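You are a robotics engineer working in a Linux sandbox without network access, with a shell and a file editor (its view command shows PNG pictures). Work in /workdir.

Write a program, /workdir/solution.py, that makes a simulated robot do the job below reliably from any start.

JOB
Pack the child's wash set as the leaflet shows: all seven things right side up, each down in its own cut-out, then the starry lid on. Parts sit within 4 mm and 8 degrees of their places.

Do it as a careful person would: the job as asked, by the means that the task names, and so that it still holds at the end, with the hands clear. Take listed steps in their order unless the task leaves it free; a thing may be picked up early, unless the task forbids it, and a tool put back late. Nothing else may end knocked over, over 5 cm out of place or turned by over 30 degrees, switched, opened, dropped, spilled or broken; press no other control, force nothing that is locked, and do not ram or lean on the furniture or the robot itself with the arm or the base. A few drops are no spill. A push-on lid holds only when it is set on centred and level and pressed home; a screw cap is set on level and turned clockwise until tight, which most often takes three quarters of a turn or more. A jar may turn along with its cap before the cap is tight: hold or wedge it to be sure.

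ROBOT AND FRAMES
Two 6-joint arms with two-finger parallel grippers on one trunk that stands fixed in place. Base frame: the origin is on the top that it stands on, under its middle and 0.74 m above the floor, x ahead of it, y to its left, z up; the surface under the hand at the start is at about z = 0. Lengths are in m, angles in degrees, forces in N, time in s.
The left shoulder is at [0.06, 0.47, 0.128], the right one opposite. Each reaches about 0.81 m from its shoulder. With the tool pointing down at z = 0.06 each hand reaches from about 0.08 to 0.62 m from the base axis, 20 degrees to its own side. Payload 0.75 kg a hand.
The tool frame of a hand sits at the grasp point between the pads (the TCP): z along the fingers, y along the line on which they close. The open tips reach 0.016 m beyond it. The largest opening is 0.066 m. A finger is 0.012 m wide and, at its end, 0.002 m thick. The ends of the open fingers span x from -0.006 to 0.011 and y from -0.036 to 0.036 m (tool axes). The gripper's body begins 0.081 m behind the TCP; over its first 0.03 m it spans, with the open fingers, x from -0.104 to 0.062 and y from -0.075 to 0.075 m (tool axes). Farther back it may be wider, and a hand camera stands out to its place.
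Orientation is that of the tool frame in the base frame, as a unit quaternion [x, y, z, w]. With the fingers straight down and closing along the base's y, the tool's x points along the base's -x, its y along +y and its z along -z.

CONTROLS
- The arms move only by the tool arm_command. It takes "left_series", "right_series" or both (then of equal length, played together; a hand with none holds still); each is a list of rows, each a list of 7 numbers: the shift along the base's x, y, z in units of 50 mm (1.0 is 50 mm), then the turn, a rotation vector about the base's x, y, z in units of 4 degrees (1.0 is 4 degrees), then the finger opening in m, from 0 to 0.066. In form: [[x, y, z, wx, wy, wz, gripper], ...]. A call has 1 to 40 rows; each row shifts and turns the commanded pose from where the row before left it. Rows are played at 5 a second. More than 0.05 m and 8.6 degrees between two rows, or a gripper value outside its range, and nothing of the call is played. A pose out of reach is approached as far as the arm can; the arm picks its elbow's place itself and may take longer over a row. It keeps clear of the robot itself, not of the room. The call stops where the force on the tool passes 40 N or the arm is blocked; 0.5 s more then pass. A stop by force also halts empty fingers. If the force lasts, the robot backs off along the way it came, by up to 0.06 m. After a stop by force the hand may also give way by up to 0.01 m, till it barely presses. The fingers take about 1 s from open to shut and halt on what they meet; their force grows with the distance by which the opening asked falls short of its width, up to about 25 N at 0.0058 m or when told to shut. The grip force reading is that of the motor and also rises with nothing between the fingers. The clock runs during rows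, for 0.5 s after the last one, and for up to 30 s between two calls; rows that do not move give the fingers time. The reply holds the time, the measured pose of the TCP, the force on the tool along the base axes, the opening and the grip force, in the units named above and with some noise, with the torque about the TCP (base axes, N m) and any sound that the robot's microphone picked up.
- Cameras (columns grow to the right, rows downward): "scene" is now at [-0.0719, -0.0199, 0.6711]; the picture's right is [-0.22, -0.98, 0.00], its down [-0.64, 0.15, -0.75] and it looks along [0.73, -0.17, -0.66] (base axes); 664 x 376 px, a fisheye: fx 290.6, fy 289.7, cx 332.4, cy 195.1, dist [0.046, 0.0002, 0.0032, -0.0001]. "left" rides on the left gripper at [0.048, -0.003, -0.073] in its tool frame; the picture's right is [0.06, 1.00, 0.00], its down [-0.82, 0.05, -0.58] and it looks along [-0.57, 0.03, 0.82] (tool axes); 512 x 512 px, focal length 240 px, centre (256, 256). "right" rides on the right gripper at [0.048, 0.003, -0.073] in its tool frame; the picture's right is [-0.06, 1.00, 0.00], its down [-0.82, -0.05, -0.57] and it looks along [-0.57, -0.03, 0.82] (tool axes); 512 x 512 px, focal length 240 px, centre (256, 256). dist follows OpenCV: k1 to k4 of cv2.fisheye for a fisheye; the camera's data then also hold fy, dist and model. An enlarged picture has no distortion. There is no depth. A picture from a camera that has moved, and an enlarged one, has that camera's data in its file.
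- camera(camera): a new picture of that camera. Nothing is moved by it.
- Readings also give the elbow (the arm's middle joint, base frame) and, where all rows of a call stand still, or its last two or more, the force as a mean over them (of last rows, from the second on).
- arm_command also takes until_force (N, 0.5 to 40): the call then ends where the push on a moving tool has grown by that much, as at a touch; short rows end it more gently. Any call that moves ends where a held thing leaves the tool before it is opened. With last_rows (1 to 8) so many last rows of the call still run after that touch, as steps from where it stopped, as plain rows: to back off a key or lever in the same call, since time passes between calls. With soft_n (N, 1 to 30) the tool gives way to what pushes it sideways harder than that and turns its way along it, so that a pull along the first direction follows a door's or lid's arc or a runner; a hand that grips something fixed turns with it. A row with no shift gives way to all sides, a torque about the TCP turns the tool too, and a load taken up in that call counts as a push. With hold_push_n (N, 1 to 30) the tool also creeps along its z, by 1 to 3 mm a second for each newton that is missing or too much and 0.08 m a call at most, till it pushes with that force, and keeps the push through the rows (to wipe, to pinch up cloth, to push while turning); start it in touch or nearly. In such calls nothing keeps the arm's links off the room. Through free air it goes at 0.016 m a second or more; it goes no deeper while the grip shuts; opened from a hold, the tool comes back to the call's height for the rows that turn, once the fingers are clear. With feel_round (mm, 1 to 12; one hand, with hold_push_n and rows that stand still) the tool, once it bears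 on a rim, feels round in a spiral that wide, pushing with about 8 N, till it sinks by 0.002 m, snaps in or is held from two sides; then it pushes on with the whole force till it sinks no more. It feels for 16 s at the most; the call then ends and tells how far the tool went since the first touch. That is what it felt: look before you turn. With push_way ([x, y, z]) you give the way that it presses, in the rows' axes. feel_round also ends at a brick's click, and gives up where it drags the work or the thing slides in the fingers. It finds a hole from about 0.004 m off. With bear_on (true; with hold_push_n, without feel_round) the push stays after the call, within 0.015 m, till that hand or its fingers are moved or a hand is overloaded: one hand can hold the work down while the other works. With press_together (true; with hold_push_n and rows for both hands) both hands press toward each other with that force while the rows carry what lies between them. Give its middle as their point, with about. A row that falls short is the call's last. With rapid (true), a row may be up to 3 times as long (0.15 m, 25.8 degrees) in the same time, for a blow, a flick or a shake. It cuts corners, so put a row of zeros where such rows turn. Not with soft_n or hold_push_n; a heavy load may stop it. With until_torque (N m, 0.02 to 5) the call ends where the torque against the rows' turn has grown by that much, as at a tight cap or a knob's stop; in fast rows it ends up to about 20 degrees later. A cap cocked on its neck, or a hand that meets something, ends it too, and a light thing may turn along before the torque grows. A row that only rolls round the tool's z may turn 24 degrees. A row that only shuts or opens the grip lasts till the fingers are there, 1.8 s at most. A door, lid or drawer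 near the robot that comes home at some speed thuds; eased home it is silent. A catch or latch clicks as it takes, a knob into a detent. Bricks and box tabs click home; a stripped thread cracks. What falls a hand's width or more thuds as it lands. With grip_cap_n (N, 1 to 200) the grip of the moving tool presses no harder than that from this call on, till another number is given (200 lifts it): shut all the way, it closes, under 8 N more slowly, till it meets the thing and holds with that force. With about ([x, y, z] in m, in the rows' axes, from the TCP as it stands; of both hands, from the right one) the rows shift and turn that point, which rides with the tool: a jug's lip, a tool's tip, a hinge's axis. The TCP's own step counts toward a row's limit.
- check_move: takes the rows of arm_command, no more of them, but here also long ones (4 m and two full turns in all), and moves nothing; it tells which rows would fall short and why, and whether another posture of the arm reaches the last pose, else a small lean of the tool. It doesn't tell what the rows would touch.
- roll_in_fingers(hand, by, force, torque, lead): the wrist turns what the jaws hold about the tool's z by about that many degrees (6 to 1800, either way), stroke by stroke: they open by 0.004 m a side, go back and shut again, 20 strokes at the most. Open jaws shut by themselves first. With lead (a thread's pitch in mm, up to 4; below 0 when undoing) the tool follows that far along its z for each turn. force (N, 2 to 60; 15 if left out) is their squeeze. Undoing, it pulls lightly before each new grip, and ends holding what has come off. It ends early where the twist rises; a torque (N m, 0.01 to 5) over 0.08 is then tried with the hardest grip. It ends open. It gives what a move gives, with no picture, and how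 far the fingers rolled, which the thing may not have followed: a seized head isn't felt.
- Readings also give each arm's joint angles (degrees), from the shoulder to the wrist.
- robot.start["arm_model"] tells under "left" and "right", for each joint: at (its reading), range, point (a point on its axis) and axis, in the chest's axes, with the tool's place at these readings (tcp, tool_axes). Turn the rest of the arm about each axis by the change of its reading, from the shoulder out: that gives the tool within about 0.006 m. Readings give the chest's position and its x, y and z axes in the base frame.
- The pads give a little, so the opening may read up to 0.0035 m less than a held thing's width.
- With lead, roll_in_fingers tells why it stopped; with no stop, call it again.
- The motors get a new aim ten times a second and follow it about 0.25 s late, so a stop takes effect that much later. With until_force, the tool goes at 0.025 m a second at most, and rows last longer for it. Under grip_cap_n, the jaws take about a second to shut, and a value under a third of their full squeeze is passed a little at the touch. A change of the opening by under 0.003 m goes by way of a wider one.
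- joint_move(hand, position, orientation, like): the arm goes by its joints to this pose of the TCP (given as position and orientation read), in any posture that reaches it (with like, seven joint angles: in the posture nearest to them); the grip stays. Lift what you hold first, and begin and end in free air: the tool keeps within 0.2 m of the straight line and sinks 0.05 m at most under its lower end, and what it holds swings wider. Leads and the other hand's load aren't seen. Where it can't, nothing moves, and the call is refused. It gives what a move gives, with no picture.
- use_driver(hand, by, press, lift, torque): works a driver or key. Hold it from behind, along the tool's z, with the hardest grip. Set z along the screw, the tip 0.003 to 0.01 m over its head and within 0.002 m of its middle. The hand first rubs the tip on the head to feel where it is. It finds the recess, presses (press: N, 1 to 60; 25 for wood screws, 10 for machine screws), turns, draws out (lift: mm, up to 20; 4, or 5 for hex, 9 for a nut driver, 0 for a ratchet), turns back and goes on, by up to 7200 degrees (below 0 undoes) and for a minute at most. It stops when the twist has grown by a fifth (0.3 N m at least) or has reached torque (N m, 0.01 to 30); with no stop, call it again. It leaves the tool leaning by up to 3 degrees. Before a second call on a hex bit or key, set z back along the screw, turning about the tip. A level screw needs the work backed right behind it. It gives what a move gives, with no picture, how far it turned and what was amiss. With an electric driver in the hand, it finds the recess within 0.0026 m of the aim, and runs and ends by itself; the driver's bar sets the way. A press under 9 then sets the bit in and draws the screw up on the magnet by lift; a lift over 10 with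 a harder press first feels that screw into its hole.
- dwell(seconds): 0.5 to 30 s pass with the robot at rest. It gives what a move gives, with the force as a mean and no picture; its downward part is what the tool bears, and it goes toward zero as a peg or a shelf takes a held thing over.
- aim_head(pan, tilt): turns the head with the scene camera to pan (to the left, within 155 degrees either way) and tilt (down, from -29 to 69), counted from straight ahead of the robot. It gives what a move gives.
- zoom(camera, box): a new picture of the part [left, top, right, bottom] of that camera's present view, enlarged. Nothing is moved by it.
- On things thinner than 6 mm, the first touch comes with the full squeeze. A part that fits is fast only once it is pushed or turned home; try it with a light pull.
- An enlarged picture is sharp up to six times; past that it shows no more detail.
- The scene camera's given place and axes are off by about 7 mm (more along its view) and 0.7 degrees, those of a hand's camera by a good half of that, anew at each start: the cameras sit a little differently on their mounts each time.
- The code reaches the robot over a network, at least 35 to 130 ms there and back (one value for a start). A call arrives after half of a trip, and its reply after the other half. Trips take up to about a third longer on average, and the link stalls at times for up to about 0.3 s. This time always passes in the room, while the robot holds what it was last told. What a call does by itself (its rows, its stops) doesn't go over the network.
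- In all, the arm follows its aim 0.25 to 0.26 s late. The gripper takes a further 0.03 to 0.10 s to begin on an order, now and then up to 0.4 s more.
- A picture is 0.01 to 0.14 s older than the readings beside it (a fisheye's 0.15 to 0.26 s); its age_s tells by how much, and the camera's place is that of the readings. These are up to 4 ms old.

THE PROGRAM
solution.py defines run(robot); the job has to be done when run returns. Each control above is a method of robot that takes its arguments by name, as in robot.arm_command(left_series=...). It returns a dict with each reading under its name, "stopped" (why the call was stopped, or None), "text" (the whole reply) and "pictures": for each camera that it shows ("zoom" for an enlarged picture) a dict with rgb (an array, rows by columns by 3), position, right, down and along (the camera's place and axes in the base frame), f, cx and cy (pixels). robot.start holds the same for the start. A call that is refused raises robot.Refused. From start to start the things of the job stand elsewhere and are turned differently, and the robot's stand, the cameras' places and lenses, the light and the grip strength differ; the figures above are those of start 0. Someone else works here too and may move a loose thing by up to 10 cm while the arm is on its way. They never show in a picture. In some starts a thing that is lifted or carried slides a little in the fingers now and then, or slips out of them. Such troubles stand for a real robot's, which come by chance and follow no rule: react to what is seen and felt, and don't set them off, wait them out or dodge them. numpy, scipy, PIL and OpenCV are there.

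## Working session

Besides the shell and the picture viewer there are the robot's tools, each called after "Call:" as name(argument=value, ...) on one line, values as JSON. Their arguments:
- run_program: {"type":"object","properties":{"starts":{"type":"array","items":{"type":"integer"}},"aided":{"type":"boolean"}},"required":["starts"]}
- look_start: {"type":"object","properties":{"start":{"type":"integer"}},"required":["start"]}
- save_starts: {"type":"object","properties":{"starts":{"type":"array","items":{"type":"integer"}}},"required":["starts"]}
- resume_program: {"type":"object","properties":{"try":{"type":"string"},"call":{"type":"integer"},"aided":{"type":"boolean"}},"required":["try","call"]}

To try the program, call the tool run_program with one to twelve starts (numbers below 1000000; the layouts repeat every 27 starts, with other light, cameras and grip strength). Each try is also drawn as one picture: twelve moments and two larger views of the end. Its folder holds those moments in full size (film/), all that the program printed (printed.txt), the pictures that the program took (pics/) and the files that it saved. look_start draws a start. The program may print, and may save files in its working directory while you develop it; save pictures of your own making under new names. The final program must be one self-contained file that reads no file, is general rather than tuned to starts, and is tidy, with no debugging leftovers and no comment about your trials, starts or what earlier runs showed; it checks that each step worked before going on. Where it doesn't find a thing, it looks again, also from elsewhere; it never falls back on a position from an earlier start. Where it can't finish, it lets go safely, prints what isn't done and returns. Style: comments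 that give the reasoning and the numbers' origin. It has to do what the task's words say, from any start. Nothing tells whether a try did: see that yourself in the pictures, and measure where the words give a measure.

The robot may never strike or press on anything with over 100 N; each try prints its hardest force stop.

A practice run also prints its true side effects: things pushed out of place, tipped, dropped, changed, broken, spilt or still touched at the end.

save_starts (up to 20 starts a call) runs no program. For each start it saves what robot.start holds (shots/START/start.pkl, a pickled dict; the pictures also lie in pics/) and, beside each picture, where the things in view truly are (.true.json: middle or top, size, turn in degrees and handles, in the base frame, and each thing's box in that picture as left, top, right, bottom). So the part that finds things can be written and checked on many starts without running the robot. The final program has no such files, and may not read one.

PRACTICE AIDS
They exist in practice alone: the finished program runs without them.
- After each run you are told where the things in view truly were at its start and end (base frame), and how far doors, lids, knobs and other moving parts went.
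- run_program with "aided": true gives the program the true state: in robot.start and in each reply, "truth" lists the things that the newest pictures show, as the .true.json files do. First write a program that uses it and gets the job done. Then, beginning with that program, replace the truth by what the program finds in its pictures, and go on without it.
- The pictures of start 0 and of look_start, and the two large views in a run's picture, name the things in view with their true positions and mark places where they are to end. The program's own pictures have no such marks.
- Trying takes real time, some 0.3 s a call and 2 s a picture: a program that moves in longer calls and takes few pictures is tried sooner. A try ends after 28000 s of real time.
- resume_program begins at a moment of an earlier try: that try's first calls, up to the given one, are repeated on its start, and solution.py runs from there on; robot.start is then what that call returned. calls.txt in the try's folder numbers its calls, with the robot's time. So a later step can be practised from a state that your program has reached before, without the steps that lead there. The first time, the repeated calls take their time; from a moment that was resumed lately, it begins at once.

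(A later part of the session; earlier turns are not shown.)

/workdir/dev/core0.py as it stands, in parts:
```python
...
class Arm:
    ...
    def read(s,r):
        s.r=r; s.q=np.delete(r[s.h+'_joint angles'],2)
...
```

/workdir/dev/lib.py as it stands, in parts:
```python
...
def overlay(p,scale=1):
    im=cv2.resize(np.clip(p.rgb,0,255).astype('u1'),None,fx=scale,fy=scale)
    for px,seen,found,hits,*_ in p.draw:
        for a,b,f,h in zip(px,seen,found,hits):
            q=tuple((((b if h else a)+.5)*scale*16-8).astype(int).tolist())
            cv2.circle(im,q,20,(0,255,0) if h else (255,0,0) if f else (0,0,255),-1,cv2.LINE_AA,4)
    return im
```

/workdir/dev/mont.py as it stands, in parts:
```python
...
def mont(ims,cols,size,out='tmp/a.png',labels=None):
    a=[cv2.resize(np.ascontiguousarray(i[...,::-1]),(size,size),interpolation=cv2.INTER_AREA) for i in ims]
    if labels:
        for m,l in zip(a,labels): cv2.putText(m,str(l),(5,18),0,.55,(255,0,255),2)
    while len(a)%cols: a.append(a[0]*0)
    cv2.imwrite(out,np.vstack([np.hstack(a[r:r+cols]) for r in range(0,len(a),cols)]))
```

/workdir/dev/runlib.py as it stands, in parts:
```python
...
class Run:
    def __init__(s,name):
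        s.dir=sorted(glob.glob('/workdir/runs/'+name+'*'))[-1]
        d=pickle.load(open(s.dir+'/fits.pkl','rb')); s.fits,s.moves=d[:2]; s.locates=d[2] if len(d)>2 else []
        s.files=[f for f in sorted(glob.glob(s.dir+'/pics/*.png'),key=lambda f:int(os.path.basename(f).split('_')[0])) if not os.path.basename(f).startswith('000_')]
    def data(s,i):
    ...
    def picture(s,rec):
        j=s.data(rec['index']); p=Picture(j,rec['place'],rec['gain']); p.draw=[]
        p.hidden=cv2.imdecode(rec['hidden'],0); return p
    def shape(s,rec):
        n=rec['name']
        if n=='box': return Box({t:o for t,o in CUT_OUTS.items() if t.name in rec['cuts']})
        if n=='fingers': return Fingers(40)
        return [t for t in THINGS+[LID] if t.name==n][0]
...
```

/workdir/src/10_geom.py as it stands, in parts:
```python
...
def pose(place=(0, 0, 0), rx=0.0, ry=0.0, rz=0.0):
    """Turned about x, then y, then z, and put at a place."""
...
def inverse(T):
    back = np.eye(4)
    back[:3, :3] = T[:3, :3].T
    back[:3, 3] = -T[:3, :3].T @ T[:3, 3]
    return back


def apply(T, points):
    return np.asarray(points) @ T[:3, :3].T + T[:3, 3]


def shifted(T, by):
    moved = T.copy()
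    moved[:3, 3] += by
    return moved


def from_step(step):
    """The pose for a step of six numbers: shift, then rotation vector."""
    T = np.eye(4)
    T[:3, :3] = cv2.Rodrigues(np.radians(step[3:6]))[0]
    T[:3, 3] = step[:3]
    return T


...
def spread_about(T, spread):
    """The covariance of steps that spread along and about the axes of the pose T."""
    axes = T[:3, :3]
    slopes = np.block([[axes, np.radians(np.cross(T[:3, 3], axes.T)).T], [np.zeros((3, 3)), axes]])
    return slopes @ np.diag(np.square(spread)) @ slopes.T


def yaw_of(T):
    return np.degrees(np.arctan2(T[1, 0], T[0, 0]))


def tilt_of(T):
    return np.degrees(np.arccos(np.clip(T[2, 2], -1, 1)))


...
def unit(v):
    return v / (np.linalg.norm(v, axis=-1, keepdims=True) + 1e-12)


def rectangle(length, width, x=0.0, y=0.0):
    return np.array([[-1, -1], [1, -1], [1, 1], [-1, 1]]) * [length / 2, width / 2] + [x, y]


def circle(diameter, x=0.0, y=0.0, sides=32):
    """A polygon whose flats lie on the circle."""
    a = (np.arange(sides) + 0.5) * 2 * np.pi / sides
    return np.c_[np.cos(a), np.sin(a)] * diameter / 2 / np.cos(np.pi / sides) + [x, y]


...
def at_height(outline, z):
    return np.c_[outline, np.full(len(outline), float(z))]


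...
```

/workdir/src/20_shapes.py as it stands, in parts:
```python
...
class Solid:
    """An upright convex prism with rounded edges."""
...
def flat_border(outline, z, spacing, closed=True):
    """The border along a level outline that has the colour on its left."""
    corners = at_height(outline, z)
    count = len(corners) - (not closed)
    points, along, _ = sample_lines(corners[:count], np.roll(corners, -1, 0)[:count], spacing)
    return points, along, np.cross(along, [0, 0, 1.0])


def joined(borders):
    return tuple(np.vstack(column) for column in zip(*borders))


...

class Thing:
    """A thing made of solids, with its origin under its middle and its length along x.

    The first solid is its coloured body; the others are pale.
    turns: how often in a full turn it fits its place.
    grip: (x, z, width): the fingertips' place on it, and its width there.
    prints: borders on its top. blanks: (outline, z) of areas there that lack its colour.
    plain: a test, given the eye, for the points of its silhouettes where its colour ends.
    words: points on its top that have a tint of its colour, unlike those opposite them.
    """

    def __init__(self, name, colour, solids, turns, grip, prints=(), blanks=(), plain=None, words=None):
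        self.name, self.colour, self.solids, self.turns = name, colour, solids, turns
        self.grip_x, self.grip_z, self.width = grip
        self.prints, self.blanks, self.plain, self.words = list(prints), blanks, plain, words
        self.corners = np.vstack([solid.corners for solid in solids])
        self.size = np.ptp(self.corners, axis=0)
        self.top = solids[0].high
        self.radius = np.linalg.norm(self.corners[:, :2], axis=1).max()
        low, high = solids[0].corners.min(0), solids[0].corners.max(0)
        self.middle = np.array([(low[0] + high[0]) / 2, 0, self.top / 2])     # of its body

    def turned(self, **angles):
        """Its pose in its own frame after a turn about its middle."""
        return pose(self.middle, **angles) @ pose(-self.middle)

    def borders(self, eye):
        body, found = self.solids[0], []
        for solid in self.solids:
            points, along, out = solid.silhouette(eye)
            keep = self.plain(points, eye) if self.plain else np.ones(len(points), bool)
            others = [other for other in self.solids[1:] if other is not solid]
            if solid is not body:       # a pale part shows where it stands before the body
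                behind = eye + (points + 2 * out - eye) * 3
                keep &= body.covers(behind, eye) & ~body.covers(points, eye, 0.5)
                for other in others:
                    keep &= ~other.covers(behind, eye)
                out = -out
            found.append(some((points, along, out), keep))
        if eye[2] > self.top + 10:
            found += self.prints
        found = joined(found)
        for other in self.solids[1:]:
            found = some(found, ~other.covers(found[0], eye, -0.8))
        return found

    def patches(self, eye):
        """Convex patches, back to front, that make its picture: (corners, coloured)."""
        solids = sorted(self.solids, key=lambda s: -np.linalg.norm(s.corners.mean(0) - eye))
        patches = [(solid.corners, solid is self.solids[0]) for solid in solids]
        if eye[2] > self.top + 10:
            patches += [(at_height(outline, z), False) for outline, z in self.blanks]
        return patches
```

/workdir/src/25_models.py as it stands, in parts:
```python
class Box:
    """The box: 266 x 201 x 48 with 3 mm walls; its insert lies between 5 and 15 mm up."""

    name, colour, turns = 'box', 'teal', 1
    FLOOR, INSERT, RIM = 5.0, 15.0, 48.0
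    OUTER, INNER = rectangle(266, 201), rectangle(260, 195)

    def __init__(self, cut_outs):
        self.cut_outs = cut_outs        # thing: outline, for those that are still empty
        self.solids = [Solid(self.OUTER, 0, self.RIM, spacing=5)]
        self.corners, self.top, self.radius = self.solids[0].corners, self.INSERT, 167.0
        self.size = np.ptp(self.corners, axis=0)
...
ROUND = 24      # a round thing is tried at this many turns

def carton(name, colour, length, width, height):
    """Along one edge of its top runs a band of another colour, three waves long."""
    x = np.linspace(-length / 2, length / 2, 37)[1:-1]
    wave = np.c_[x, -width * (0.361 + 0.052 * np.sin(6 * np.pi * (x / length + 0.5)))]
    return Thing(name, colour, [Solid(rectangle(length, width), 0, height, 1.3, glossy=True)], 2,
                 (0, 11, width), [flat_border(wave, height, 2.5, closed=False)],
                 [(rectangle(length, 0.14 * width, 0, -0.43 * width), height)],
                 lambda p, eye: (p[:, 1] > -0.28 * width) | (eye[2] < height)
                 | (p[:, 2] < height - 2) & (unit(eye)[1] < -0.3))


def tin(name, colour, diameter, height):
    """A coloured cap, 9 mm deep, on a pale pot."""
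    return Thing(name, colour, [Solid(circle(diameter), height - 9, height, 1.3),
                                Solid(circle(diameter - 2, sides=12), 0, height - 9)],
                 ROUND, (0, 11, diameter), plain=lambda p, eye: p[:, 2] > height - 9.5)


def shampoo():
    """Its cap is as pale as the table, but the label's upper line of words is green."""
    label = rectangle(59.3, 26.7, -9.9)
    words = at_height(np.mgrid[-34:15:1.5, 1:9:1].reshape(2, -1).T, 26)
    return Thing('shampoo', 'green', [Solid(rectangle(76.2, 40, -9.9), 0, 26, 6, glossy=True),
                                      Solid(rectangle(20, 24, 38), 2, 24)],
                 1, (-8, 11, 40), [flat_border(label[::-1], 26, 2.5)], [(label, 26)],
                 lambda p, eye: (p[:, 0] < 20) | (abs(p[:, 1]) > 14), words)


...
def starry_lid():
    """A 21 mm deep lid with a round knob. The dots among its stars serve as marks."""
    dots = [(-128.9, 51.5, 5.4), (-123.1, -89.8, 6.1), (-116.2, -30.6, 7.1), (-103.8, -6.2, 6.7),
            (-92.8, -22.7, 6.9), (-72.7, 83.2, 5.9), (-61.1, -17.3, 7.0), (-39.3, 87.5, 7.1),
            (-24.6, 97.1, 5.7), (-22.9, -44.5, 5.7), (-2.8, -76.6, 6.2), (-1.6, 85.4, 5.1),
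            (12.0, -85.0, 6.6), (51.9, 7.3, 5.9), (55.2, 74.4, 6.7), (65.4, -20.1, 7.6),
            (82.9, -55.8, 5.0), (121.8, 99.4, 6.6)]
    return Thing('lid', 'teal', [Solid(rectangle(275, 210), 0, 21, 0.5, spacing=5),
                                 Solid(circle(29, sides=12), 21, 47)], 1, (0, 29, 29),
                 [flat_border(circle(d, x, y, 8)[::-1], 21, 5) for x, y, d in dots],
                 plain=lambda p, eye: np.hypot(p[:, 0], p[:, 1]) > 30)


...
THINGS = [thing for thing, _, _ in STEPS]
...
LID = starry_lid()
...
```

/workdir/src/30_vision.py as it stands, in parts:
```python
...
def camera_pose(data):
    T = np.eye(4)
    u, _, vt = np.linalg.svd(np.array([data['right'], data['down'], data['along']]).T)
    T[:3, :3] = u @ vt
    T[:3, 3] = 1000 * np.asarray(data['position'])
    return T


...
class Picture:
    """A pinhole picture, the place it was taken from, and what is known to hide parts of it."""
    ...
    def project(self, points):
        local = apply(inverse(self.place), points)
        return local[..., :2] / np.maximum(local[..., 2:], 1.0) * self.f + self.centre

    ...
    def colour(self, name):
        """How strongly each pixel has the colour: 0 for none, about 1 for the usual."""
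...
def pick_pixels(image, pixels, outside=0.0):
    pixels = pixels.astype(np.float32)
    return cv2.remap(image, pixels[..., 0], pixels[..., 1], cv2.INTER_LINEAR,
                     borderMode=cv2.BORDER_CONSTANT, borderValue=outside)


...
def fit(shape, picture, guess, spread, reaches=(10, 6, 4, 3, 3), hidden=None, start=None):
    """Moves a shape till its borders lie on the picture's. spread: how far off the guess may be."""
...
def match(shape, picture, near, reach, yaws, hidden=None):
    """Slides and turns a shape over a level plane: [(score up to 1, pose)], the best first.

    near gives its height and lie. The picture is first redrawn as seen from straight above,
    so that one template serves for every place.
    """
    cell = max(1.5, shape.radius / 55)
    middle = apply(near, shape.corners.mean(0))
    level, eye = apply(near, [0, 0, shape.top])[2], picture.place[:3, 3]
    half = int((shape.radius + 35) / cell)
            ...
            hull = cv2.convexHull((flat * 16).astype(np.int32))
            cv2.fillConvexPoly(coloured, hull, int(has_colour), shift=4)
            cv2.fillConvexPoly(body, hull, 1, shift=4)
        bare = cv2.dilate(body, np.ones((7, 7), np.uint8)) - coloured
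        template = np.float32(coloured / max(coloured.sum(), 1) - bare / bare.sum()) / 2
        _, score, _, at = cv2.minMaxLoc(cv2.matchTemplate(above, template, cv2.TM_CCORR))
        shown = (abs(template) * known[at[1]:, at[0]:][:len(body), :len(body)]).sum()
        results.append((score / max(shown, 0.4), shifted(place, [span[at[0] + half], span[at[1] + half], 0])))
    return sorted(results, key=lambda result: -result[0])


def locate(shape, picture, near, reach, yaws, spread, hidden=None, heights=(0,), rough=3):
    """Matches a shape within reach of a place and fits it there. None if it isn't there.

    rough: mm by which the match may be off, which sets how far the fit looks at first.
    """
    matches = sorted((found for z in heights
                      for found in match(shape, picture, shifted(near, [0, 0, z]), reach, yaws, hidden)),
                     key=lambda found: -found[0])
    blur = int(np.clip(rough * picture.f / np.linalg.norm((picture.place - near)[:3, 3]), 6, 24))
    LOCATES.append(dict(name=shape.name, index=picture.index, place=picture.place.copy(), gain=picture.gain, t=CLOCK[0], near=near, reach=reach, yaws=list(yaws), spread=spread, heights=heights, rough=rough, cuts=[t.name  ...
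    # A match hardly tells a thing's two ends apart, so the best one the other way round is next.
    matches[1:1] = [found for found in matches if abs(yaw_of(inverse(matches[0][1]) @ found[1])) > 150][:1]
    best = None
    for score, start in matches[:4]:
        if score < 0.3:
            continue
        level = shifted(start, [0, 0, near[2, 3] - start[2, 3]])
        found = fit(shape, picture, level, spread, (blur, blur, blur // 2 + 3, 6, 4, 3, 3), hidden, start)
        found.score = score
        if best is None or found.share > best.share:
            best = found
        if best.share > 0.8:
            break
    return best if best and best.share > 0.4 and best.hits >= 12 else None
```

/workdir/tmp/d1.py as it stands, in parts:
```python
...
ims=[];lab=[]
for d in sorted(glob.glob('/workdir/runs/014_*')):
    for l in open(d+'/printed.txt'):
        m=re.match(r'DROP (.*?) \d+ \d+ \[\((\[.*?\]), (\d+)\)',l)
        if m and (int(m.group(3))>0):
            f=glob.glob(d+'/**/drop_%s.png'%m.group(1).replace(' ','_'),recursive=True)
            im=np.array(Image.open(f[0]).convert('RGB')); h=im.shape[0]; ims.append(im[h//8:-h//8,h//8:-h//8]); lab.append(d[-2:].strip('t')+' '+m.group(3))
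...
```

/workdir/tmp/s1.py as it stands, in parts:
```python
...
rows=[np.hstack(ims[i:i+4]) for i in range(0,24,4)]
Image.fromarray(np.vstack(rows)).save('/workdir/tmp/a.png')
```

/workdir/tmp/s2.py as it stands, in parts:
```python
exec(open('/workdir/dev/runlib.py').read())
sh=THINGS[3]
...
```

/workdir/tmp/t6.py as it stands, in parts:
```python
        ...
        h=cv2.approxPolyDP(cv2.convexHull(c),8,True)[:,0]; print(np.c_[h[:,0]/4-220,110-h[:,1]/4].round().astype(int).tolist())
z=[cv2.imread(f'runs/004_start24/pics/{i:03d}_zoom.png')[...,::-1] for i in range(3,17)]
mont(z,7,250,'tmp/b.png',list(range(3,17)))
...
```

```bash
cd /workdir && python3 - <<'EOF'
def sub(f,a,b,n=1):
    s=open(f).read(); assert s.count(a)>=1,(f,a); open(f,'w').write(s.replace(a,b,n))
f='src/30_vision.py'
s=open(f).read()
i=s.index('def locate(')
s=s[:i]+'''def merit(shape, picture, found):
    """Borders found less borders missed; a label's tinted words count for 30 or so."""
    value = found.hits * (2 - 1 / max(found.share, 0.01))
    if shape.words is not None and apply(inverse(found.place), picture.place[:3, 3])[2] > shape.top + 10:
        both = [apply(T, shape.words) for T in (found.place, found.place @ shape.turned(rz=180))]
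        tints = np.log(pick_pixels(picture.rgb, picture.project(both)).mean(1) + 1) @ [-0.5, 1, -0.5]
        value += np.clip(600 * (tints[0] - tints[1]), -40, 40)
    return value


def in_base_axes(place, spread):
    """A spread along and about the base's axes, for a shape at that place."""
    return spread_about(shifted(inverse(place), -inverse(place)[:3, 3]), spread)


def right_way(thing, picture, found, spread, hidden=None, tumbled=False):
    """A silhouette hardly tells a thing's ends or faces apart, so its other ways are tried."""
    ends = (0,) if thing.turns == ROUND else (0, 180)
    rolls = (0, 90, 180, 270) if tumbled and thing is not LID else (0,)
    best, most = found, merit(thing, picture, found) + 4
    for turn in [thing.turned(rx=roll, rz=end) for roll in rolls for end in ends][1:]:
        guess = found.place @ turn
        other = fit(thing, picture, guess, in_base_axes(guess, spread), (10, 8, 5, 3, 3), hidden)
        other.score = found.score
        if other.hits and merit(thing, picture, other) > most:
            best, most = other, merit(thing, picture, other)
    return best


def attitudes(thing):
    """The ways in which a thing that has fallen may be tipped, some 20 degrees apart."""
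    if thing is LID:
        return [thing.turned(rx=a, ry=b) for a in (0, -12, 12) for b in (0, -10, 10)]
    pitches = (0,) if thing.turns == ROUND else (0, -18, 18) if thing.size[0] > 120 else np.linspace(-90, 90, 9)
    rolls = np.arange(0, 181 if thing.turns == ROUND else 360, 22.5)
    return [thing.turned(rx=roll, ry=pitch) for roll in rolls for pitch in pitches]


def locate(shape, picture, near, reach, yaws, spread, hidden=None, heights=(0,), rough=3, tumbled=False):
    """Matches a shape within reach of a place and fits it there. None if it isn't there.

    rough: mm by which the match may be off, which sets how far the fit looks at first.
    tumbled: it may lie in any attitude.
    """
    matches = [(score, start, z) for z in heights for turn in (attitudes(shape) if tumbled else [np.eye(4)])
               for score, start in match(shape, picture, shifted(near, [0, 0, z]) @ turn, reach, yaws, hidden)]
    blur = int(np.clip(rough * picture.f / np.linalg.norm((picture.place - near)[:3, 3]), 6, 24))
    LOCATES.append(dict(name=shape.name, index=picture.index, place=picture.place.copy(), gain=picture.gain, t=CLOCK[0], near=near, reach=reach, yaws=list(yaws), spread=spread, heights=heights, rough=rough, tumbled=tumbled, cuts=[t.name for t in getattr(shape, 'cut_outs', ())], hidden=cv2.imencode('.png', picture.hidden if hidden is None else picture.hidden | hidden)[1]))  #DBG
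    fits = []
    for score, start, z in sorted(matches, key=lambda found: -found[0])[:30 if tumbled else 4]:
        if score < 0.3:
            break
        guess = shifted(start, [0, 0, -z])
        found = fit(shape, picture, guess, in_base_axes(guess, spread),
                    (blur, blur, blur // 2 + 3, 6, 4, 3, 3), hidden, start)
        found.score = score
        if found.hits >= 10:
            fits.append(found)
        if found.share > 0.8 and not tumbled:
            break
    best = max(fits, key=lambda found: merit(shape, picture, found), default=None)
    if best and isinstance(shape, Thing):
        best = right_way(shape, picture, best, spread, hidden, tumbled)
    return best if best and best.share > 0.4 else None
'''
s=s.replace('''    return sorted(results, key=lambda result: -result[0])
''','''    return results
''').replace('[(score up to 1, pose)], the best first.','[(score up to 1, pose)], one for each yaw.')
open(f,'w').write(s)
sub('src/20_shapes.py',"name, colour, turns = 'box', 'teal', 1","name, colour, turns, words = 'box', 'teal', 1, None")
EOF
cat > tmp/d2.py <<'EOF'
# offline test of the tumbled search on the dropped things of run 014
exec(open('/workdir/dev/runlib.py').read())
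import re
from multiprocessing import Pool
cases=[]
for d in sorted(glob.glob('/workdir/runs/014_*')):
    fits=pickle.load(open(d+'/fits.pkl','rb'))[0]
    sc=[f for f in fits if f['place'][2,3]>500][-1]
    files=[f for f in sorted(glob.glob(d+'/pics/*.png'),key=lambda f:int(os.path.basename(f).split('_')[0])) if not os.path.basename(f).startswith('000_')]
    zooms=[files[i+1] for i,f in enumerate(files[:-1]) if f.endswith('scene.png') and files[i+1].endswith('zoom.png')]
    for l in open(d+'/printed.txt'):
        m=re.match(r'DROP (.*?) \d+ \d+ \[\((\[.*?\]), (\d+)\)',l)
        if m:
            f=glob.glob(d+'/**/drop_%s.png'%m.group(1).replace(' ','_'),recursive=True)[0]
            im=np.array(Image.open(f).convert('RGB')).astype(float)
            z=min(zooms,key=lambda z:abs(np.array(Image.open(z).convert('RGB').resize((40,40)))*sc['gain']-np.array(Image.open(f).convert('RGB').resize((40,40)))).mean())
            cases.append((d[-2:].strip('t'),m.group(1),np.array(eval(m.group(2)))*1000,int(m.group(3)),z,sc['place'],sc['gain']))
pickle.dump(cases,open('/workdir/tmp/drops.pkl','wb')); print(len(cases))
EOF
python3 tmp/d2.py
cat > tmp/d3.py <<'EOF'
exec(open('/workdir/dev/runlib.py').read())
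from multiprocessing import Pool
cv2.setNumThreads(1)
cases=pickle.load(open('/workdir/tmp/drops.pkl','rb'))
def one(c):
    k,name,centre,tilt,z,place,gain=c
    thing=[t for t in THINGS if t.name==name][0]
    j=json.load(open(z[:-4]+'.json')); j['rgb']=np.array(Image.open(z).convert('RGB'))
    # the head's correction, as the job has it
    files=sorted(glob.glob(os.path.dirname(z)+'/*scene.json'),key=lambda f:int(os.path.basename(f).split('_')[0]))
    given=camera_pose(json.load(open([f for f in files if int(os.path.basename(f).split('_')[0])<int(os.path.basename(z).split('_')[0])][-1])))
    corr=[l for l in open(os.path.dirname(z)+'/../log.txt') if 'correction' in l][0].split('correction')[1].strip(' []\n')
    p=Picture(j,given@from_step(np.array(corr.split(),float)),gain)
    t0=time.time()
    ray=centre-p.place[:3,3]; mid=centre+ray*(28-centre[2])/ray[2]
    near=pose(mid-thing.middle+[4,-3,0])
    yaws=np.arange(0,360/min(thing.turns,2) if thing.turns!=ROUND else 360,6 if thing.size[0]>120 else 15)
    f=locate(thing,p,near,25,yaws,[8,8,15,15,15,10],rough=4,tumbled=True)
    if not f: return '%s %s tilt %d NONE'%(k,name,tilt),np.clip(p.rgb,0,255).astype('u1'),True
    c=apply(f.place,(thing.corners.min(0)+thing.corners.max(0))/2)
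    p.draw=[]; fit(thing,p,f.place,[1,1,1,1,1,1],(3,))
    bad=abs(tilt_of(f.place)-tilt)>10 or np.linalg.norm(c-centre)>14
    im=overlay(p); h=im.shape[0]
    return '%s %s tilt %d/%.0f off %s share %.2f hits %d score %.2f  %.1fs'%(k,name,tilt,tilt_of(f.place),(c-centre).round(),f.share,f.hits,f.score,time.time()-t0),im[h//6:-h//6,h//6:-h//6],bad
sel=[c for c in cases if len(sys.argv)<2 or c[3]>0 or c[2][2]>21]
with Pool(2) as P: res=P.map(one,sel)
for t,im,bad in res:
    if bad or len(sys.argv)>1: print('BAD' if bad else '   ',t)
print(sum(r[2] for r in res),'bad of',len(res))
b=[r for r in res if r[2]]
if b: mont([r[1] for r in b],4,300,labels=[r[0][:14] for r in b])
EOF
OMP_NUM_THREADS=1 python3 tmp/d3.py odd
```

```text
63
    0 soap carton tilt 23/22 off [-4.  1.  0.] share 0.85 hits 124 score 0.71  7.4s
    0 cream tin tilt 0/0 off [-3.  2. -2.] share 0.69 hits 25 score 0.81  1.3s
    12 shampoo tilt 180/176 off [ 5. -9. -4.] share 0.69 hits 70 score 0.77  8.5s
    12 cream tin tilt 0/1 off [ 5. -9. -2.] share 0.92 hits 33 score 0.86  1.4s
    12 bath boat tilt 90/89 off [  0.   4. -10.] share 0.73 hits 66 score 0.86  12.6s
BAD 13 balm tin tilt 180/164 off [-2.  9. 10.] share 0.48 hits 12 score 0.41  1.8s
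    13 tooth gel carton tilt 90/90 off [ 7.  8. -0.] share 0.87 hits 97 score 0.74  5.3s
BAD 13 soap carton tilt 0/180 off [ 4.  9. -0.] share 0.94 hits 111 score 0.78  4.6s
    13 bath boat tilt 65/65 off [5. 9. 1.] share 0.81 hits 92 score 0.65  6.7s
    14 shampoo tilt 0/0 off [ 3.  8. -9.] share 0.86 hits 115 score 0.50  8.5s
    14 soap carton tilt 45/44 off [-5.  6. -1.] share 0.99 hits 90 score 0.86  5.5s
    15 tooth gel carton tilt 31/32 off [  4. -10.   1.] share 0.97 hits 149 score 0.64  4.9s
    15 soap carton tilt 0/0 off [  3. -10.  -0.] share 0.95 hits 119 score 0.77  4.4s
    2 toothbrush carton tilt 25/24 off [ 9. -5. -5.] share 1.00 hits 115 score 0.71  7.3s
BAD 2 balm tin tilt 180/176 off [ -3. -11.  12.] share 0.71 hits 17 score 0.62  1.8s
    2 tooth gel carton tilt 0/3 off [ 5. -7. -1.] share 0.95 hits 105 score 0.71  5.7s
    2 soap carton tilt 23/23 off [ 6. -7.  0.] share 0.96 hits 120 score 0.79  5.2s
    2 bath boat tilt 90/91 off [ 2. -7.  1.] share 0.81 hits 67 score 0.87  7.8s
BAD 3 toothbrush carton tilt 90/175 off [ 0. -8. -7.] share 0.93 hits 206 score 0.63  6.3s
    3 balm tin tilt 90/89 off [ -5. -10.   4.] share 0.79 hits 19 score 0.51  1.3s
BAD 4 toothbrush carton tilt 90/179 off [-4.  2. -2.] share 0.95 hits 158 score 0.67  5.4s
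    4 balm tin tilt 90/94 off [-6.  1.  6.] share 0.87 hits 20 score 0.75  1.3s
    4 soap carton tilt 48/49 off [-2.  3. -1.] share 0.97 hits 88 score 0.76  5.5s
    4 bath boat tilt 90/90 off [-6.  1. -2.] share 0.97 hits 72 score 0.86  7.6s
BAD 5 toothbrush carton tilt 90/88 off [ 12.  10. -24.] share 0.95 hits 210 score 0.57  6.2s
    5 shampoo tilt 0/1 off [-1.  4. -7.] share 0.83 hits 139 score 0.49  10.7s
    5 cream tin tilt 90/90 off [-7.  3.  1.] share 0.78 hits 18 score 0.72  1.7s
    5 bath boat tilt 57/57 off [-6.  4. -1.] share 0.84 hits 63 score 0.77  11.1s
    6 bath boat tilt 0/1 off [-1.  1.  3.] share 0.96 hits 90 score 0.79  10.4s
6 bad of 29Traceback (most recent call last):
  File "<stdin>", line 75, in <module>
  File "<stdin>", line 2, in sub
AssertionError: ('src/20_shapes.py', "name, colour, turns = 'box', 'teal', 1")
```

```bash
cd /workdir && sed -i "s/name, colour, turns = 'box', 'teal', 1/name, colour, turns, words = 'box', 'teal', 1, None/" src/25_models.py && grep -n "words = 'box'" src/*.py && cat > tmp/d4.py <<'EOF'
src=open('/workdir/tmp/d3.py').read().split("    if not f: return")[0]
exec(src+"    return thing,p,f\n")
rows=[]
for k,n in (('2','toothbrush'),('4','toothbrush'),('13','tooth gel'),('15','tooth gel'),('14','soap'),('4','soap'),('13','soap'),('2','soap')):
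    thing,p,f=one([c for c in cases if c[0]==k and c[1].startswith(n)][0])
    L,W,H=thing.size; eye=apply(inverse(f.place),p.place[:3,3]); out=[]
    s=4
    for name,o,u,v,a,b in (('top',(0,0,H),(1,0,0),(0,1,0),L,W),('bottom',(0,0,0),(1,0,0),(0,-1,0),L,W),('-y',(0,-W/2,H/2),(1,0,0),(0,0,1),L,H),('+y',(0,W/2,H/2),(-1,0,0),(0,0,1),L,H)):
        nrm=np.cross(u,v)
        if unit(eye-o)@nrm>0.15:
            x,y=np.meshgrid(np.arange(-a/2,a/2,1/s),np.arange(b/2,-b/2,-1/s))
            im=np.clip(pick_pixels(p.rgb,p.project(apply(f.place,o+x[...,None]*u+y[...,None]*v))),0,255).astype('u1')
            im=cv2.copyMakeBorder(im,0,4,0,10,0); cv2.putText(im,k+name,(2,12),0,.45,(255,0,255),1); out.append(im)
    h=max(i.shape[0] for i in out); out=np.hstack([cv2.copyMakeBorder(i,0,h-i.shape[0],0,0,0) for i in out]); rows.append(cv2.copyMakeBorder(out,0,0,0,1310-out.shape[1],0))
Image.fromarray(np.vstack(rows)).save('/workdir/tmp/a.png')
EOF
python3 tmp/d4.py
```

```text
src/25_models.py:6:    name, colour, turns, words = 'box', 'teal', 1, None
```

View /workdir/tmp/a.png

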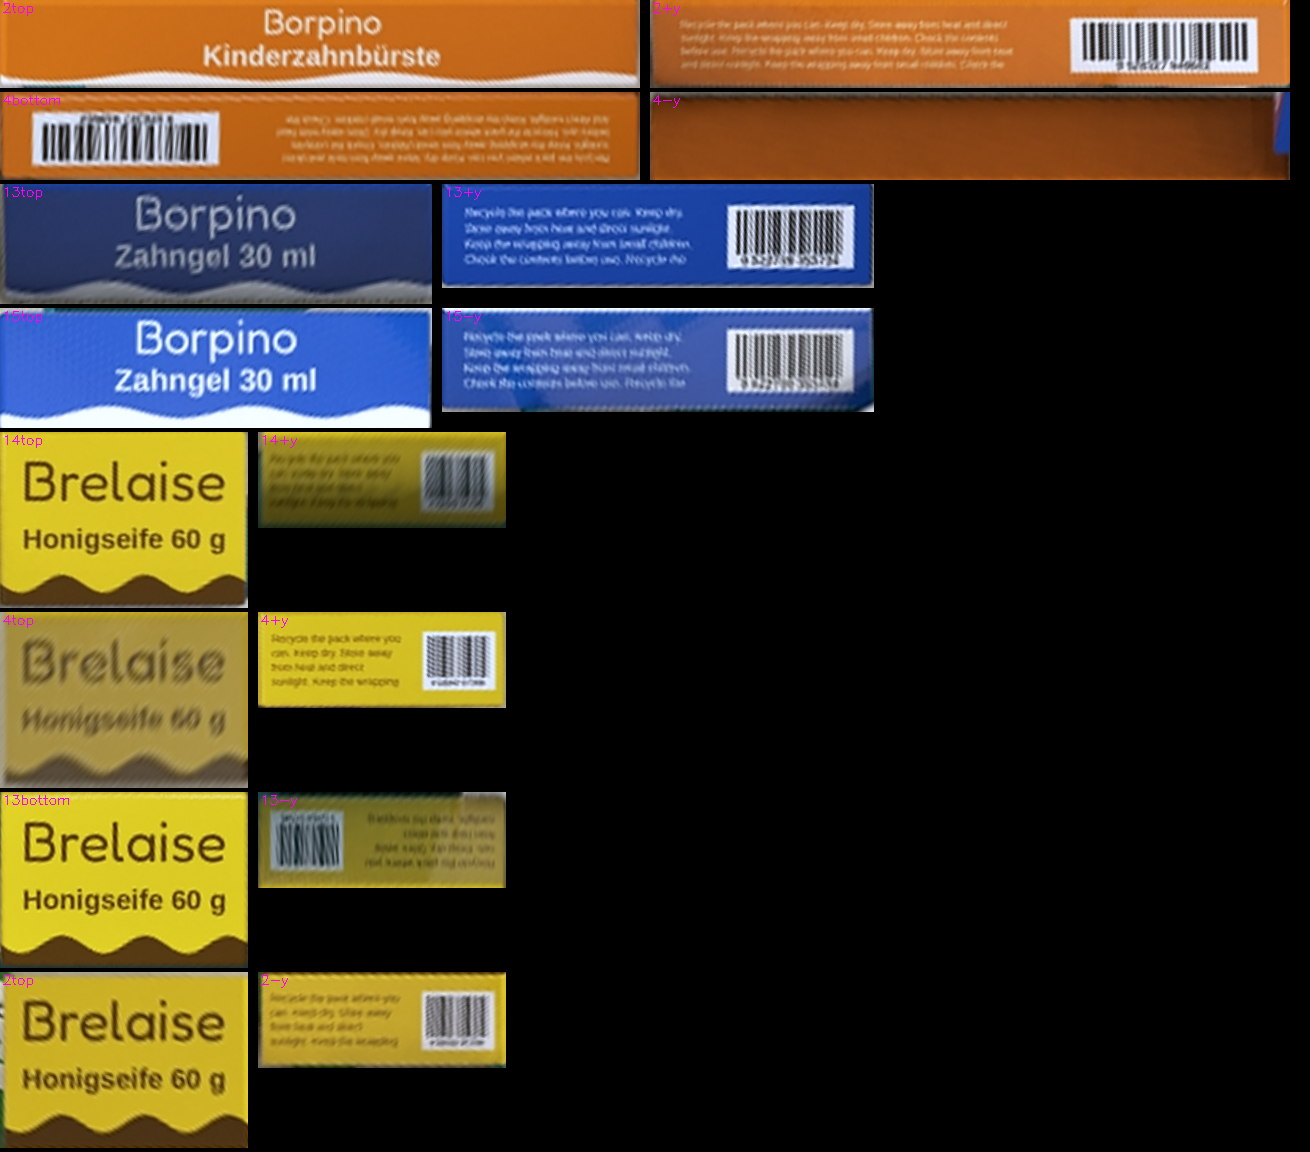

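```bash
cd /workdir && python3 - <<'EOF'
def sub(f,a,b,n=1):
    s=open(f).read(); assert s.count(a)>=1,(f,a); open(f,'w').write(s.replace(a,b,n))
f='src/20_shapes.py'
sub(f,'''class Thing:
''','''class Print:
    """An area on a face that lacks the colour. The face is given by a pose with z outward.

    edge: the only part of the outline that borders on the colour, if not all of it does.
    """

    def __init__(self, face, outline, edge=None, spacing=2.5):
        self.corners, self.normal = apply(face, at_height(outline, 0)), face[:3, 2]
        points, along, out = flat_border(outline[::-1] if edge is None else edge, 0, spacing, edge is None)
        self.border = apply(face, points), along @ face[:3, :3].T, out @ face[:3, :3].T

    def faces(self, eye):
        return unit(eye - self.corners[0]) @ self.normal > 0.25


class Thing:
''')
sub(f,'''    prints: borders on its top. blanks: (outline, z) of areas there that lack its colour.
''','')
sub(f,"prints=(), blanks=(), plain=None","prints=(), plain=None")
sub(f,"self.prints, self.blanks, self.plain, self.words = list(prints), blanks, plain, words","self.prints, self.plain, self.words = prints, plain, words")
sub(f,'''        if eye[2] > self.top + 10:
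            found += self.prints
        found = joined(found)''','''        found = joined(found + [area.border for area in self.prints if area.faces(eye)])''')
sub(f,'''        patches = [(solid.corners, solid is self.solids[0]) for solid in solids]
        if eye[2] > self.top + 10:
            patches += [(at_height(outline, z), False) for outline, z in self.blanks]
        return patches''','''        return ([(solid.corners, solid is self.solids[0]) for solid in solids]
                + [(area.corners, False) for area in self.prints if area.faces(eye)])''')
f='src/25_models.py'
s=open(f).read()
i=s.index('def carton('); j=s.index('def tin(')
s=s[:i]+'''def carton(name, colour, length, width, height):
    """Along one edge of its top runs a band three waves long; each long side has a bar code.

    Below the band, the colour shows only where that side is well in view.
    """
    x = np.linspace(-length / 2, length / 2, 37)[1:-1]
    wave = np.c_[x, -width * (0.361 + 0.052 * np.sin(6 * np.pi * (x / length + 0.5)))]
    prints = [Print(pose((0, 0, height)), rectangle(length, 0.14 * width, 0, -0.43 * width), wave)]
    prints += [Print(pose(rz=end) @ pose((0, -width / 2, 0), rx=90),
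                     rectangle(0.293 * length, 0.62 * height, 0.306 * length, 0.49 * height))
               for end in (0, 180)]

    def plain(points, eye):
        below_band = (points[:, 2] < height - 2) & (unit(eye)[1] < -0.3)
        return (points[:, 1] > -0.28 * width) | below_band | (eye[2] < height)

    body = Solid(rectangle(length, width), 0, height, 1.3, glossy=True)
    return Thing(name, colour, [body], 2, (0, 11, width), prints, plain)


'''+s[j:]
open(f,'w').write(s)
sub(f,'''    label = rectangle(59.3, 26.7, -9.9)
''','''    label = Print(pose((0, 0, 26)), rectangle(59.3, 26.7, -9.9))
''')
sub(f,'''[flat_border(label[::-1], 26, 2.5)], [(label, 26)],
                 lambda''','''[label], lambda''')
sub(f,"[flat_border(circle(d, x, y, 8)[::-1], 21, 5) for x, y, d in dots],\n                 plain=lambda","[Print(pose((0, 0, 21)), circle(d, x, y, 8), spacing=5) for x, y, d in dots],\n                 lambda")
EOF
OMP_NUM_THREADS=1 python3 tmp/d3.py
```

```text
BAD 0 shampoo tilt 0/2 off [  5.   3. -13.] share 0.80 hits 133 score 0.43  13.0s
BAD 0 soap carton tilt 23/121 off [-25.  -2.  29.] share 0.62 hits 78 score 0.62  6.8s
BAD 12 balm tin tilt 0/94 off [ -4. -10.  17.] share 1.00 hits 36 score 0.84  1.9s
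BAD 13 toothbrush carton tilt 0/37 off [-9. 10. 13.] share 0.77 hits 142 score 0.55  8.7s
BAD 13 balm tin tilt 180/164 off [-2.  9. 10.] share 0.48 hits 12 score 0.41  1.9s
BAD 13 tooth gel carton tilt 90/51 off [ -2. -29.  18.] share 0.69 hits 52 score 0.65  8.6s
BAD 13 shampoo tilt 0/1 off [14. 13. -5.] share 0.98 hits 134 score 0.60  13.0s
BAD 14 toothbrush carton tilt 0/22 off [-15.   9.  16.] share 0.77 hits 141 score 0.66  8.0s
BAD 14 tooth gel carton tilt 0/112 off [-5.  6. 18.] share 0.72 hits 109 score 0.62  8.7s
BAD 14 cream tin tilt 0/95 off [-7.  6. 16.] share 0.97 hits 35 score 0.79  2.1s
BAD 15 balm tin tilt 0/2 off [-3. -9. 10.] share 1.00 hits 36 score 0.80  2.0s
BAD 15 shampoo tilt 0/17 off [11.  4. -3.] share 0.74 hits 124 score 0.45  12.8s
BAD 2 balm tin tilt 180/176 off [ -3. -11.  12.] share 0.71 hits 17 score 0.62  2.2s
BAD 3 toothbrush carton tilt 90/175 off [ 0. -8. -7.] share 0.94 hits 207 score 0.58  9.0s
BAD 4 tooth gel carton tilt 0/86 off [-5.  2. 16.] share 0.61 hits 93 score 0.65  8.8s
BAD 4 cream tin tilt 0/1 off [-10.  -2.  13.] share 0.75 hits 27 score 0.80  2.1s
BAD 5 toothbrush carton tilt 90/176 off [  6.   9. -18.] share 0.94 hits 208 score 0.56  8.2s
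BAD 5 balm tin tilt 0/29 off [-8. -1.  9.] share 0.94 hits 34 score 0.73  2.0s
BAD 6 balm tin tilt 0/85 off [-2.  3. 14.] share 1.00 hits 36 score 0.86  2.4s
BAD 6 shampoo tilt 0/35 off [21. 10. -0.] share 0.72 hits 98 score 0.48  13.4s
BAD 6 cream tin tilt 0/1 off [-7. -4. 12.] share 0.97 hits 35 score 0.83  2.0s
21 bad of 63
```

```bash
cd /workdir && python3 - <<'EOF'
def sub(f,a,b,n=1):
    s=open(f).read(); assert s.count(a)>=1,(f,a); open(f,'w').write(s.replace(a,b,n))
sub('src/25_models.py',"| (eye[2] < height)","| (unit(eye)[2] < 0.25)")
f='src/30_vision.py'
sub(f,'''    """Borders found less borders missed; a label's tinted words count for 30 or so."""
    value = found.hits * (2 - 1 / max(found.share, 0.01))
''','''    """Borders found less borders missed. A tie goes to the upright, and a label's words count."""
    value = found.hits * (2 - 1 / max(found.share, 0.01)) + 4 * found.place[2, 2]
''')
sub(f,'''    matches = [(score, start, z) for z in heights for turn in (attitudes(shape) if tumbled else [np.eye(4)])
               for score, start in match(shape, picture, shifted(near, [0, 0, z]) @ turn, reach, yaws, hidden)]
''','''    matches = []
    for turn in attitudes(shape) if tumbled else [np.eye(4)]:
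        found = sorted(((score, start, z) for z in heights for score, start in
                        match(shape, picture, shifted(near, [0, 0, z]) @ turn, reach, yaws, hidden)),
                       key=lambda found: -found[0])
        matches += found[:1 if tumbled else 4]
''')
sub(f,'''    for score, start, z in sorted(matches, key=lambda found: -found[0])[:30 if tumbled else 4]:
        if score < 0.3:
            break
''','''    # Most things come to rest on a face, so such attitudes get a head start.
    for score, start, z in sorted(matches, key=lambda found: -found[0] - 0.2 * abs(found[1][2, :3]).max() ** 8)[:24]:
        if score < 0.3:
            continue
''')
sub('tmp/d3.py',"6 if thing.size[0]>120 else 15","np.clip(900/thing.size[0],6,15)")
sub('tmp/d3.py',"np.linalg.norm(c-centre)>14","np.linalg.norm(c-centre)>24")
EOF
OMP_NUM_THREADS=1 python3 tmp/d3.py
```

```text
BAD 12 balm tin tilt 0/1 off [-12. -16.  13.] share 0.97 hits 35 score 0.84  0.6s
BAD 12 shampoo tilt 180/172 off [-29.  -5.  19.] share 0.67 hits 68 score 0.82  17.2s
BAD 13 toothbrush carton tilt 0/37 off [-9. 10. 13.] share 0.77 hits 142 score 0.55  7.4s
BAD 14 toothbrush carton tilt 0/22 off [-14.   9.  14.] share 0.77 hits 141 score 0.54  8.7s
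BAD 14 tooth gel carton tilt 0/112 off [-6.  6. 19.] share 0.70 hits 107 score 0.70  9.0s
BAD 14 cream tin tilt 0/95 off [-7.  6. 16.] share 0.97 hits 35 score 0.79  1.0s
BAD 4 tooth gel carton tilt 0/107 off [11. -1. 17.] share 0.66 hits 100 score 0.62  7.1s
BAD 5 toothbrush carton tilt 90/176 off [  6.   9. -18.] share 0.94 hits 208 score 0.56  4.7s
BAD 5 bath boat tilt 57/99 off [-2.  4. -7.] share 0.66 hits 49 score 0.78  6.4s
BAD 6 soap carton tilt 0/85 off [-18. -11.  27.] share 0.60 hits 73 score 0.59  8.3s
10 bad of 63
```

```bash
cd /workdir && cat > tmp/d5.py <<'EOF'
src=open('/workdir/tmp/d3.py').read().split("    if not f: return")[0]
exec(src+"    return thing,p,f\n")
ims=[]
for k,n in (('14','tooth gel'),('6','soap'),('13','toothbrush'),('5','toothbrush')):
    FITS.clear()
    c=[c for c in cases if c[0]==k and c[1].startswith(n)][0]
    thing,p,f=one(c)
    print(k,n,c[2])
    for r in FITS:
        s=r['start'] if r['start'] is not None else r['guess']
        if tilt_of(s)<1 or r['share']>0.65: print('   start tilt %.0f yaw %.0f -> tilt %.0f yaw %.0f'%(tilt_of(s),yaw_of(s),tilt_of(r['result']),yaw_of(r['result'])),'share %.2f hits %d'%(r['share'],r['hits']),apply(r['result'],thing.middle).round())
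    rs=[r for r in FITS if r['start'] is not None and tilt_of(r['start'])<1]
    p.draw=[(rs[0] if rs else FITS[0])['draw']]; ims.append(overlay(p))
mont(ims,2,500)
EOF
python3 tmp/d5.py
```

```text
14 tooth gel [456. 290.  13.]
   start tilt 0 yaw 17 -> tilt 3 yaw 17 share 0.26 hits 26 [437. 285.  30.]
   start tilt 111 yaw 42 -> tilt 112 yaw 39 share 0.70 hits 107 [450. 296.  32.]
6 soap [128. 130.  12.]
   start tilt 0 yaw 29 -> tilt 17 yaw 33 share 0.26 hits 27 [130. 121.  18.]
13 toothbrush [431. 105.  11.]
   start tilt 0 yaw 162 -> tilt 16 yaw 164 share 0.37 hits 59 [446. 108.  21.]
   start tilt 151 yaw 174 -> tilt 154 yaw 170 share 0.71 hits 156 [444. 110.  21.]
   start tilt 158 yaw 168 -> tilt 153 yaw 170 share 0.69 hits 153 [436. 108.  31.]
   start tilt 132 yaw 174 -> tilt 146 yaw 174 share 0.71 hits 157 [425. 113.  27.]
   start tilt 135 yaw 168 -> tilt 154 yaw 169 share 0.71 hits 156 [443. 110.  20.]
   start tilt 146 yaw -6 -> tilt 145 yaw -5 share 0.70 hits 154 [422. 113.  29.]
   start tilt 34 yaw -6 -> tilt 37 yaw -4 share 0.77 hits 142 [422. 115.  24.]
5 toothbrush [358. 117.  26.]
   start tilt 90 yaw 12 -> tilt 92 yaw 10 share 0.81 hits 216 [368. 126.   4.]
   start tilt 90 yaw 12 -> tilt 92 yaw 10 share 0.78 hits 209 [364. 126.   1.]
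   start tilt 180 yaw 12 -> tilt 176 yaw 10 share 0.94 hits 207 [365. 126.   6.]
   start tilt 162 yaw 12 -> tilt 177 yaw 10 share 0.93 hits 206 [371. 127.   2.]
   start tilt 68 yaw 12 -> tilt 92 yaw 10 share 0.81 hits 217 [368. 126.   4.]
   start tilt 0 yaw 12 -> tilt 3 yaw 10 share 0.73 hits 84 [341. 118.  43.]
   start tilt 29 yaw 12 -> tilt 24 yaw 12 share 0.80 hits 148 [375. 126.  34.]
   start tilt 23 yaw 12 -> tilt 5 yaw 10 share 0.79 hits 145 [341. 119.  42.]
   start tilt 18 yaw 12 -> tilt 19 yaw 11 share 0.65 hits 120 [380. 126.  40.]
   start tilt 90 yaw 12 -> tilt 92 yaw 10 share 0.81 hits 217 [368. 127.   4.]
   start tilt 158 yaw 12 -> tilt 176 yaw 10 share 0.94 hits 207 [365. 126.   6.]
   start tilt 158 yaw 12 -> tilt 176 yaw 10 share 0.94 hits 207 [365. 126.   7.]
   start tilt 90 yaw 12 -> tilt 88 yaw 10 share 0.75 hits 200 [378. 128.   0.]
   start tilt 112 yaw 6 -> tilt 94 yaw 10 share 0.80 hits 213 [367. 127.   5.]
   start tilt 151 yaw 12 -> tilt 175 yaw 10 share 0.92 hits 204 [371. 127.   2.]
   start tilt 90 yaw 12 -> tilt 87 yaw 10 share 0.67 hits 132 [378. 128.   1.]
   start tilt 18 yaw 12 -> tilt 4 yaw 10 share 0.76 hits 139 [333. 117.  48.]
   start tilt 69 yaw 12 -> tilt 92 yaw 10 share 0.82 hits 219 [369. 127.   3.]
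   start tilt 151 yaw 12 -> tilt 176 yaw 10 share 0.94 hits 208 [364. 126.   8.]
   start tilt 151 yaw 12 -> tilt 178 yaw 10 share 0.85 hits 188 [387. 130.   2.]
   start tilt 45 yaw 12 -> tilt 92 yaw 10 share 0.82 hits 220 [369. 127.   2.]
   start tilt 176 yaw -170 -> tilt 175 yaw -170 share 0.94 hits 208 [368. 126.   2.]
   start tilt 88 yaw 10 -> tilt 88 yaw 10 share 0.78 hits 208 [368. 126.   3.]
   start tilt 92 yaw -170 -> tilt 92 yaw -170 share 0.85 hits 226 [372. 128.  -5.]
   start tilt 4 yaw 10 -> tilt 3 yaw 10 share 0.70 hits 81 [365. 125.   7.]
   start tilt 4 yaw -170 -> tilt 4 yaw -170 share 0.76 hits 139 [364. 126.   8.]
   start tilt 92 yaw 10 -> tilt 92 yaw 10 share 0.85 hits 226 [372. 128.  -5.]
   start tilt 88 yaw -170 -> tilt 88 yaw -170 share 0.78 hits 208 [368. 126.   3.]
```

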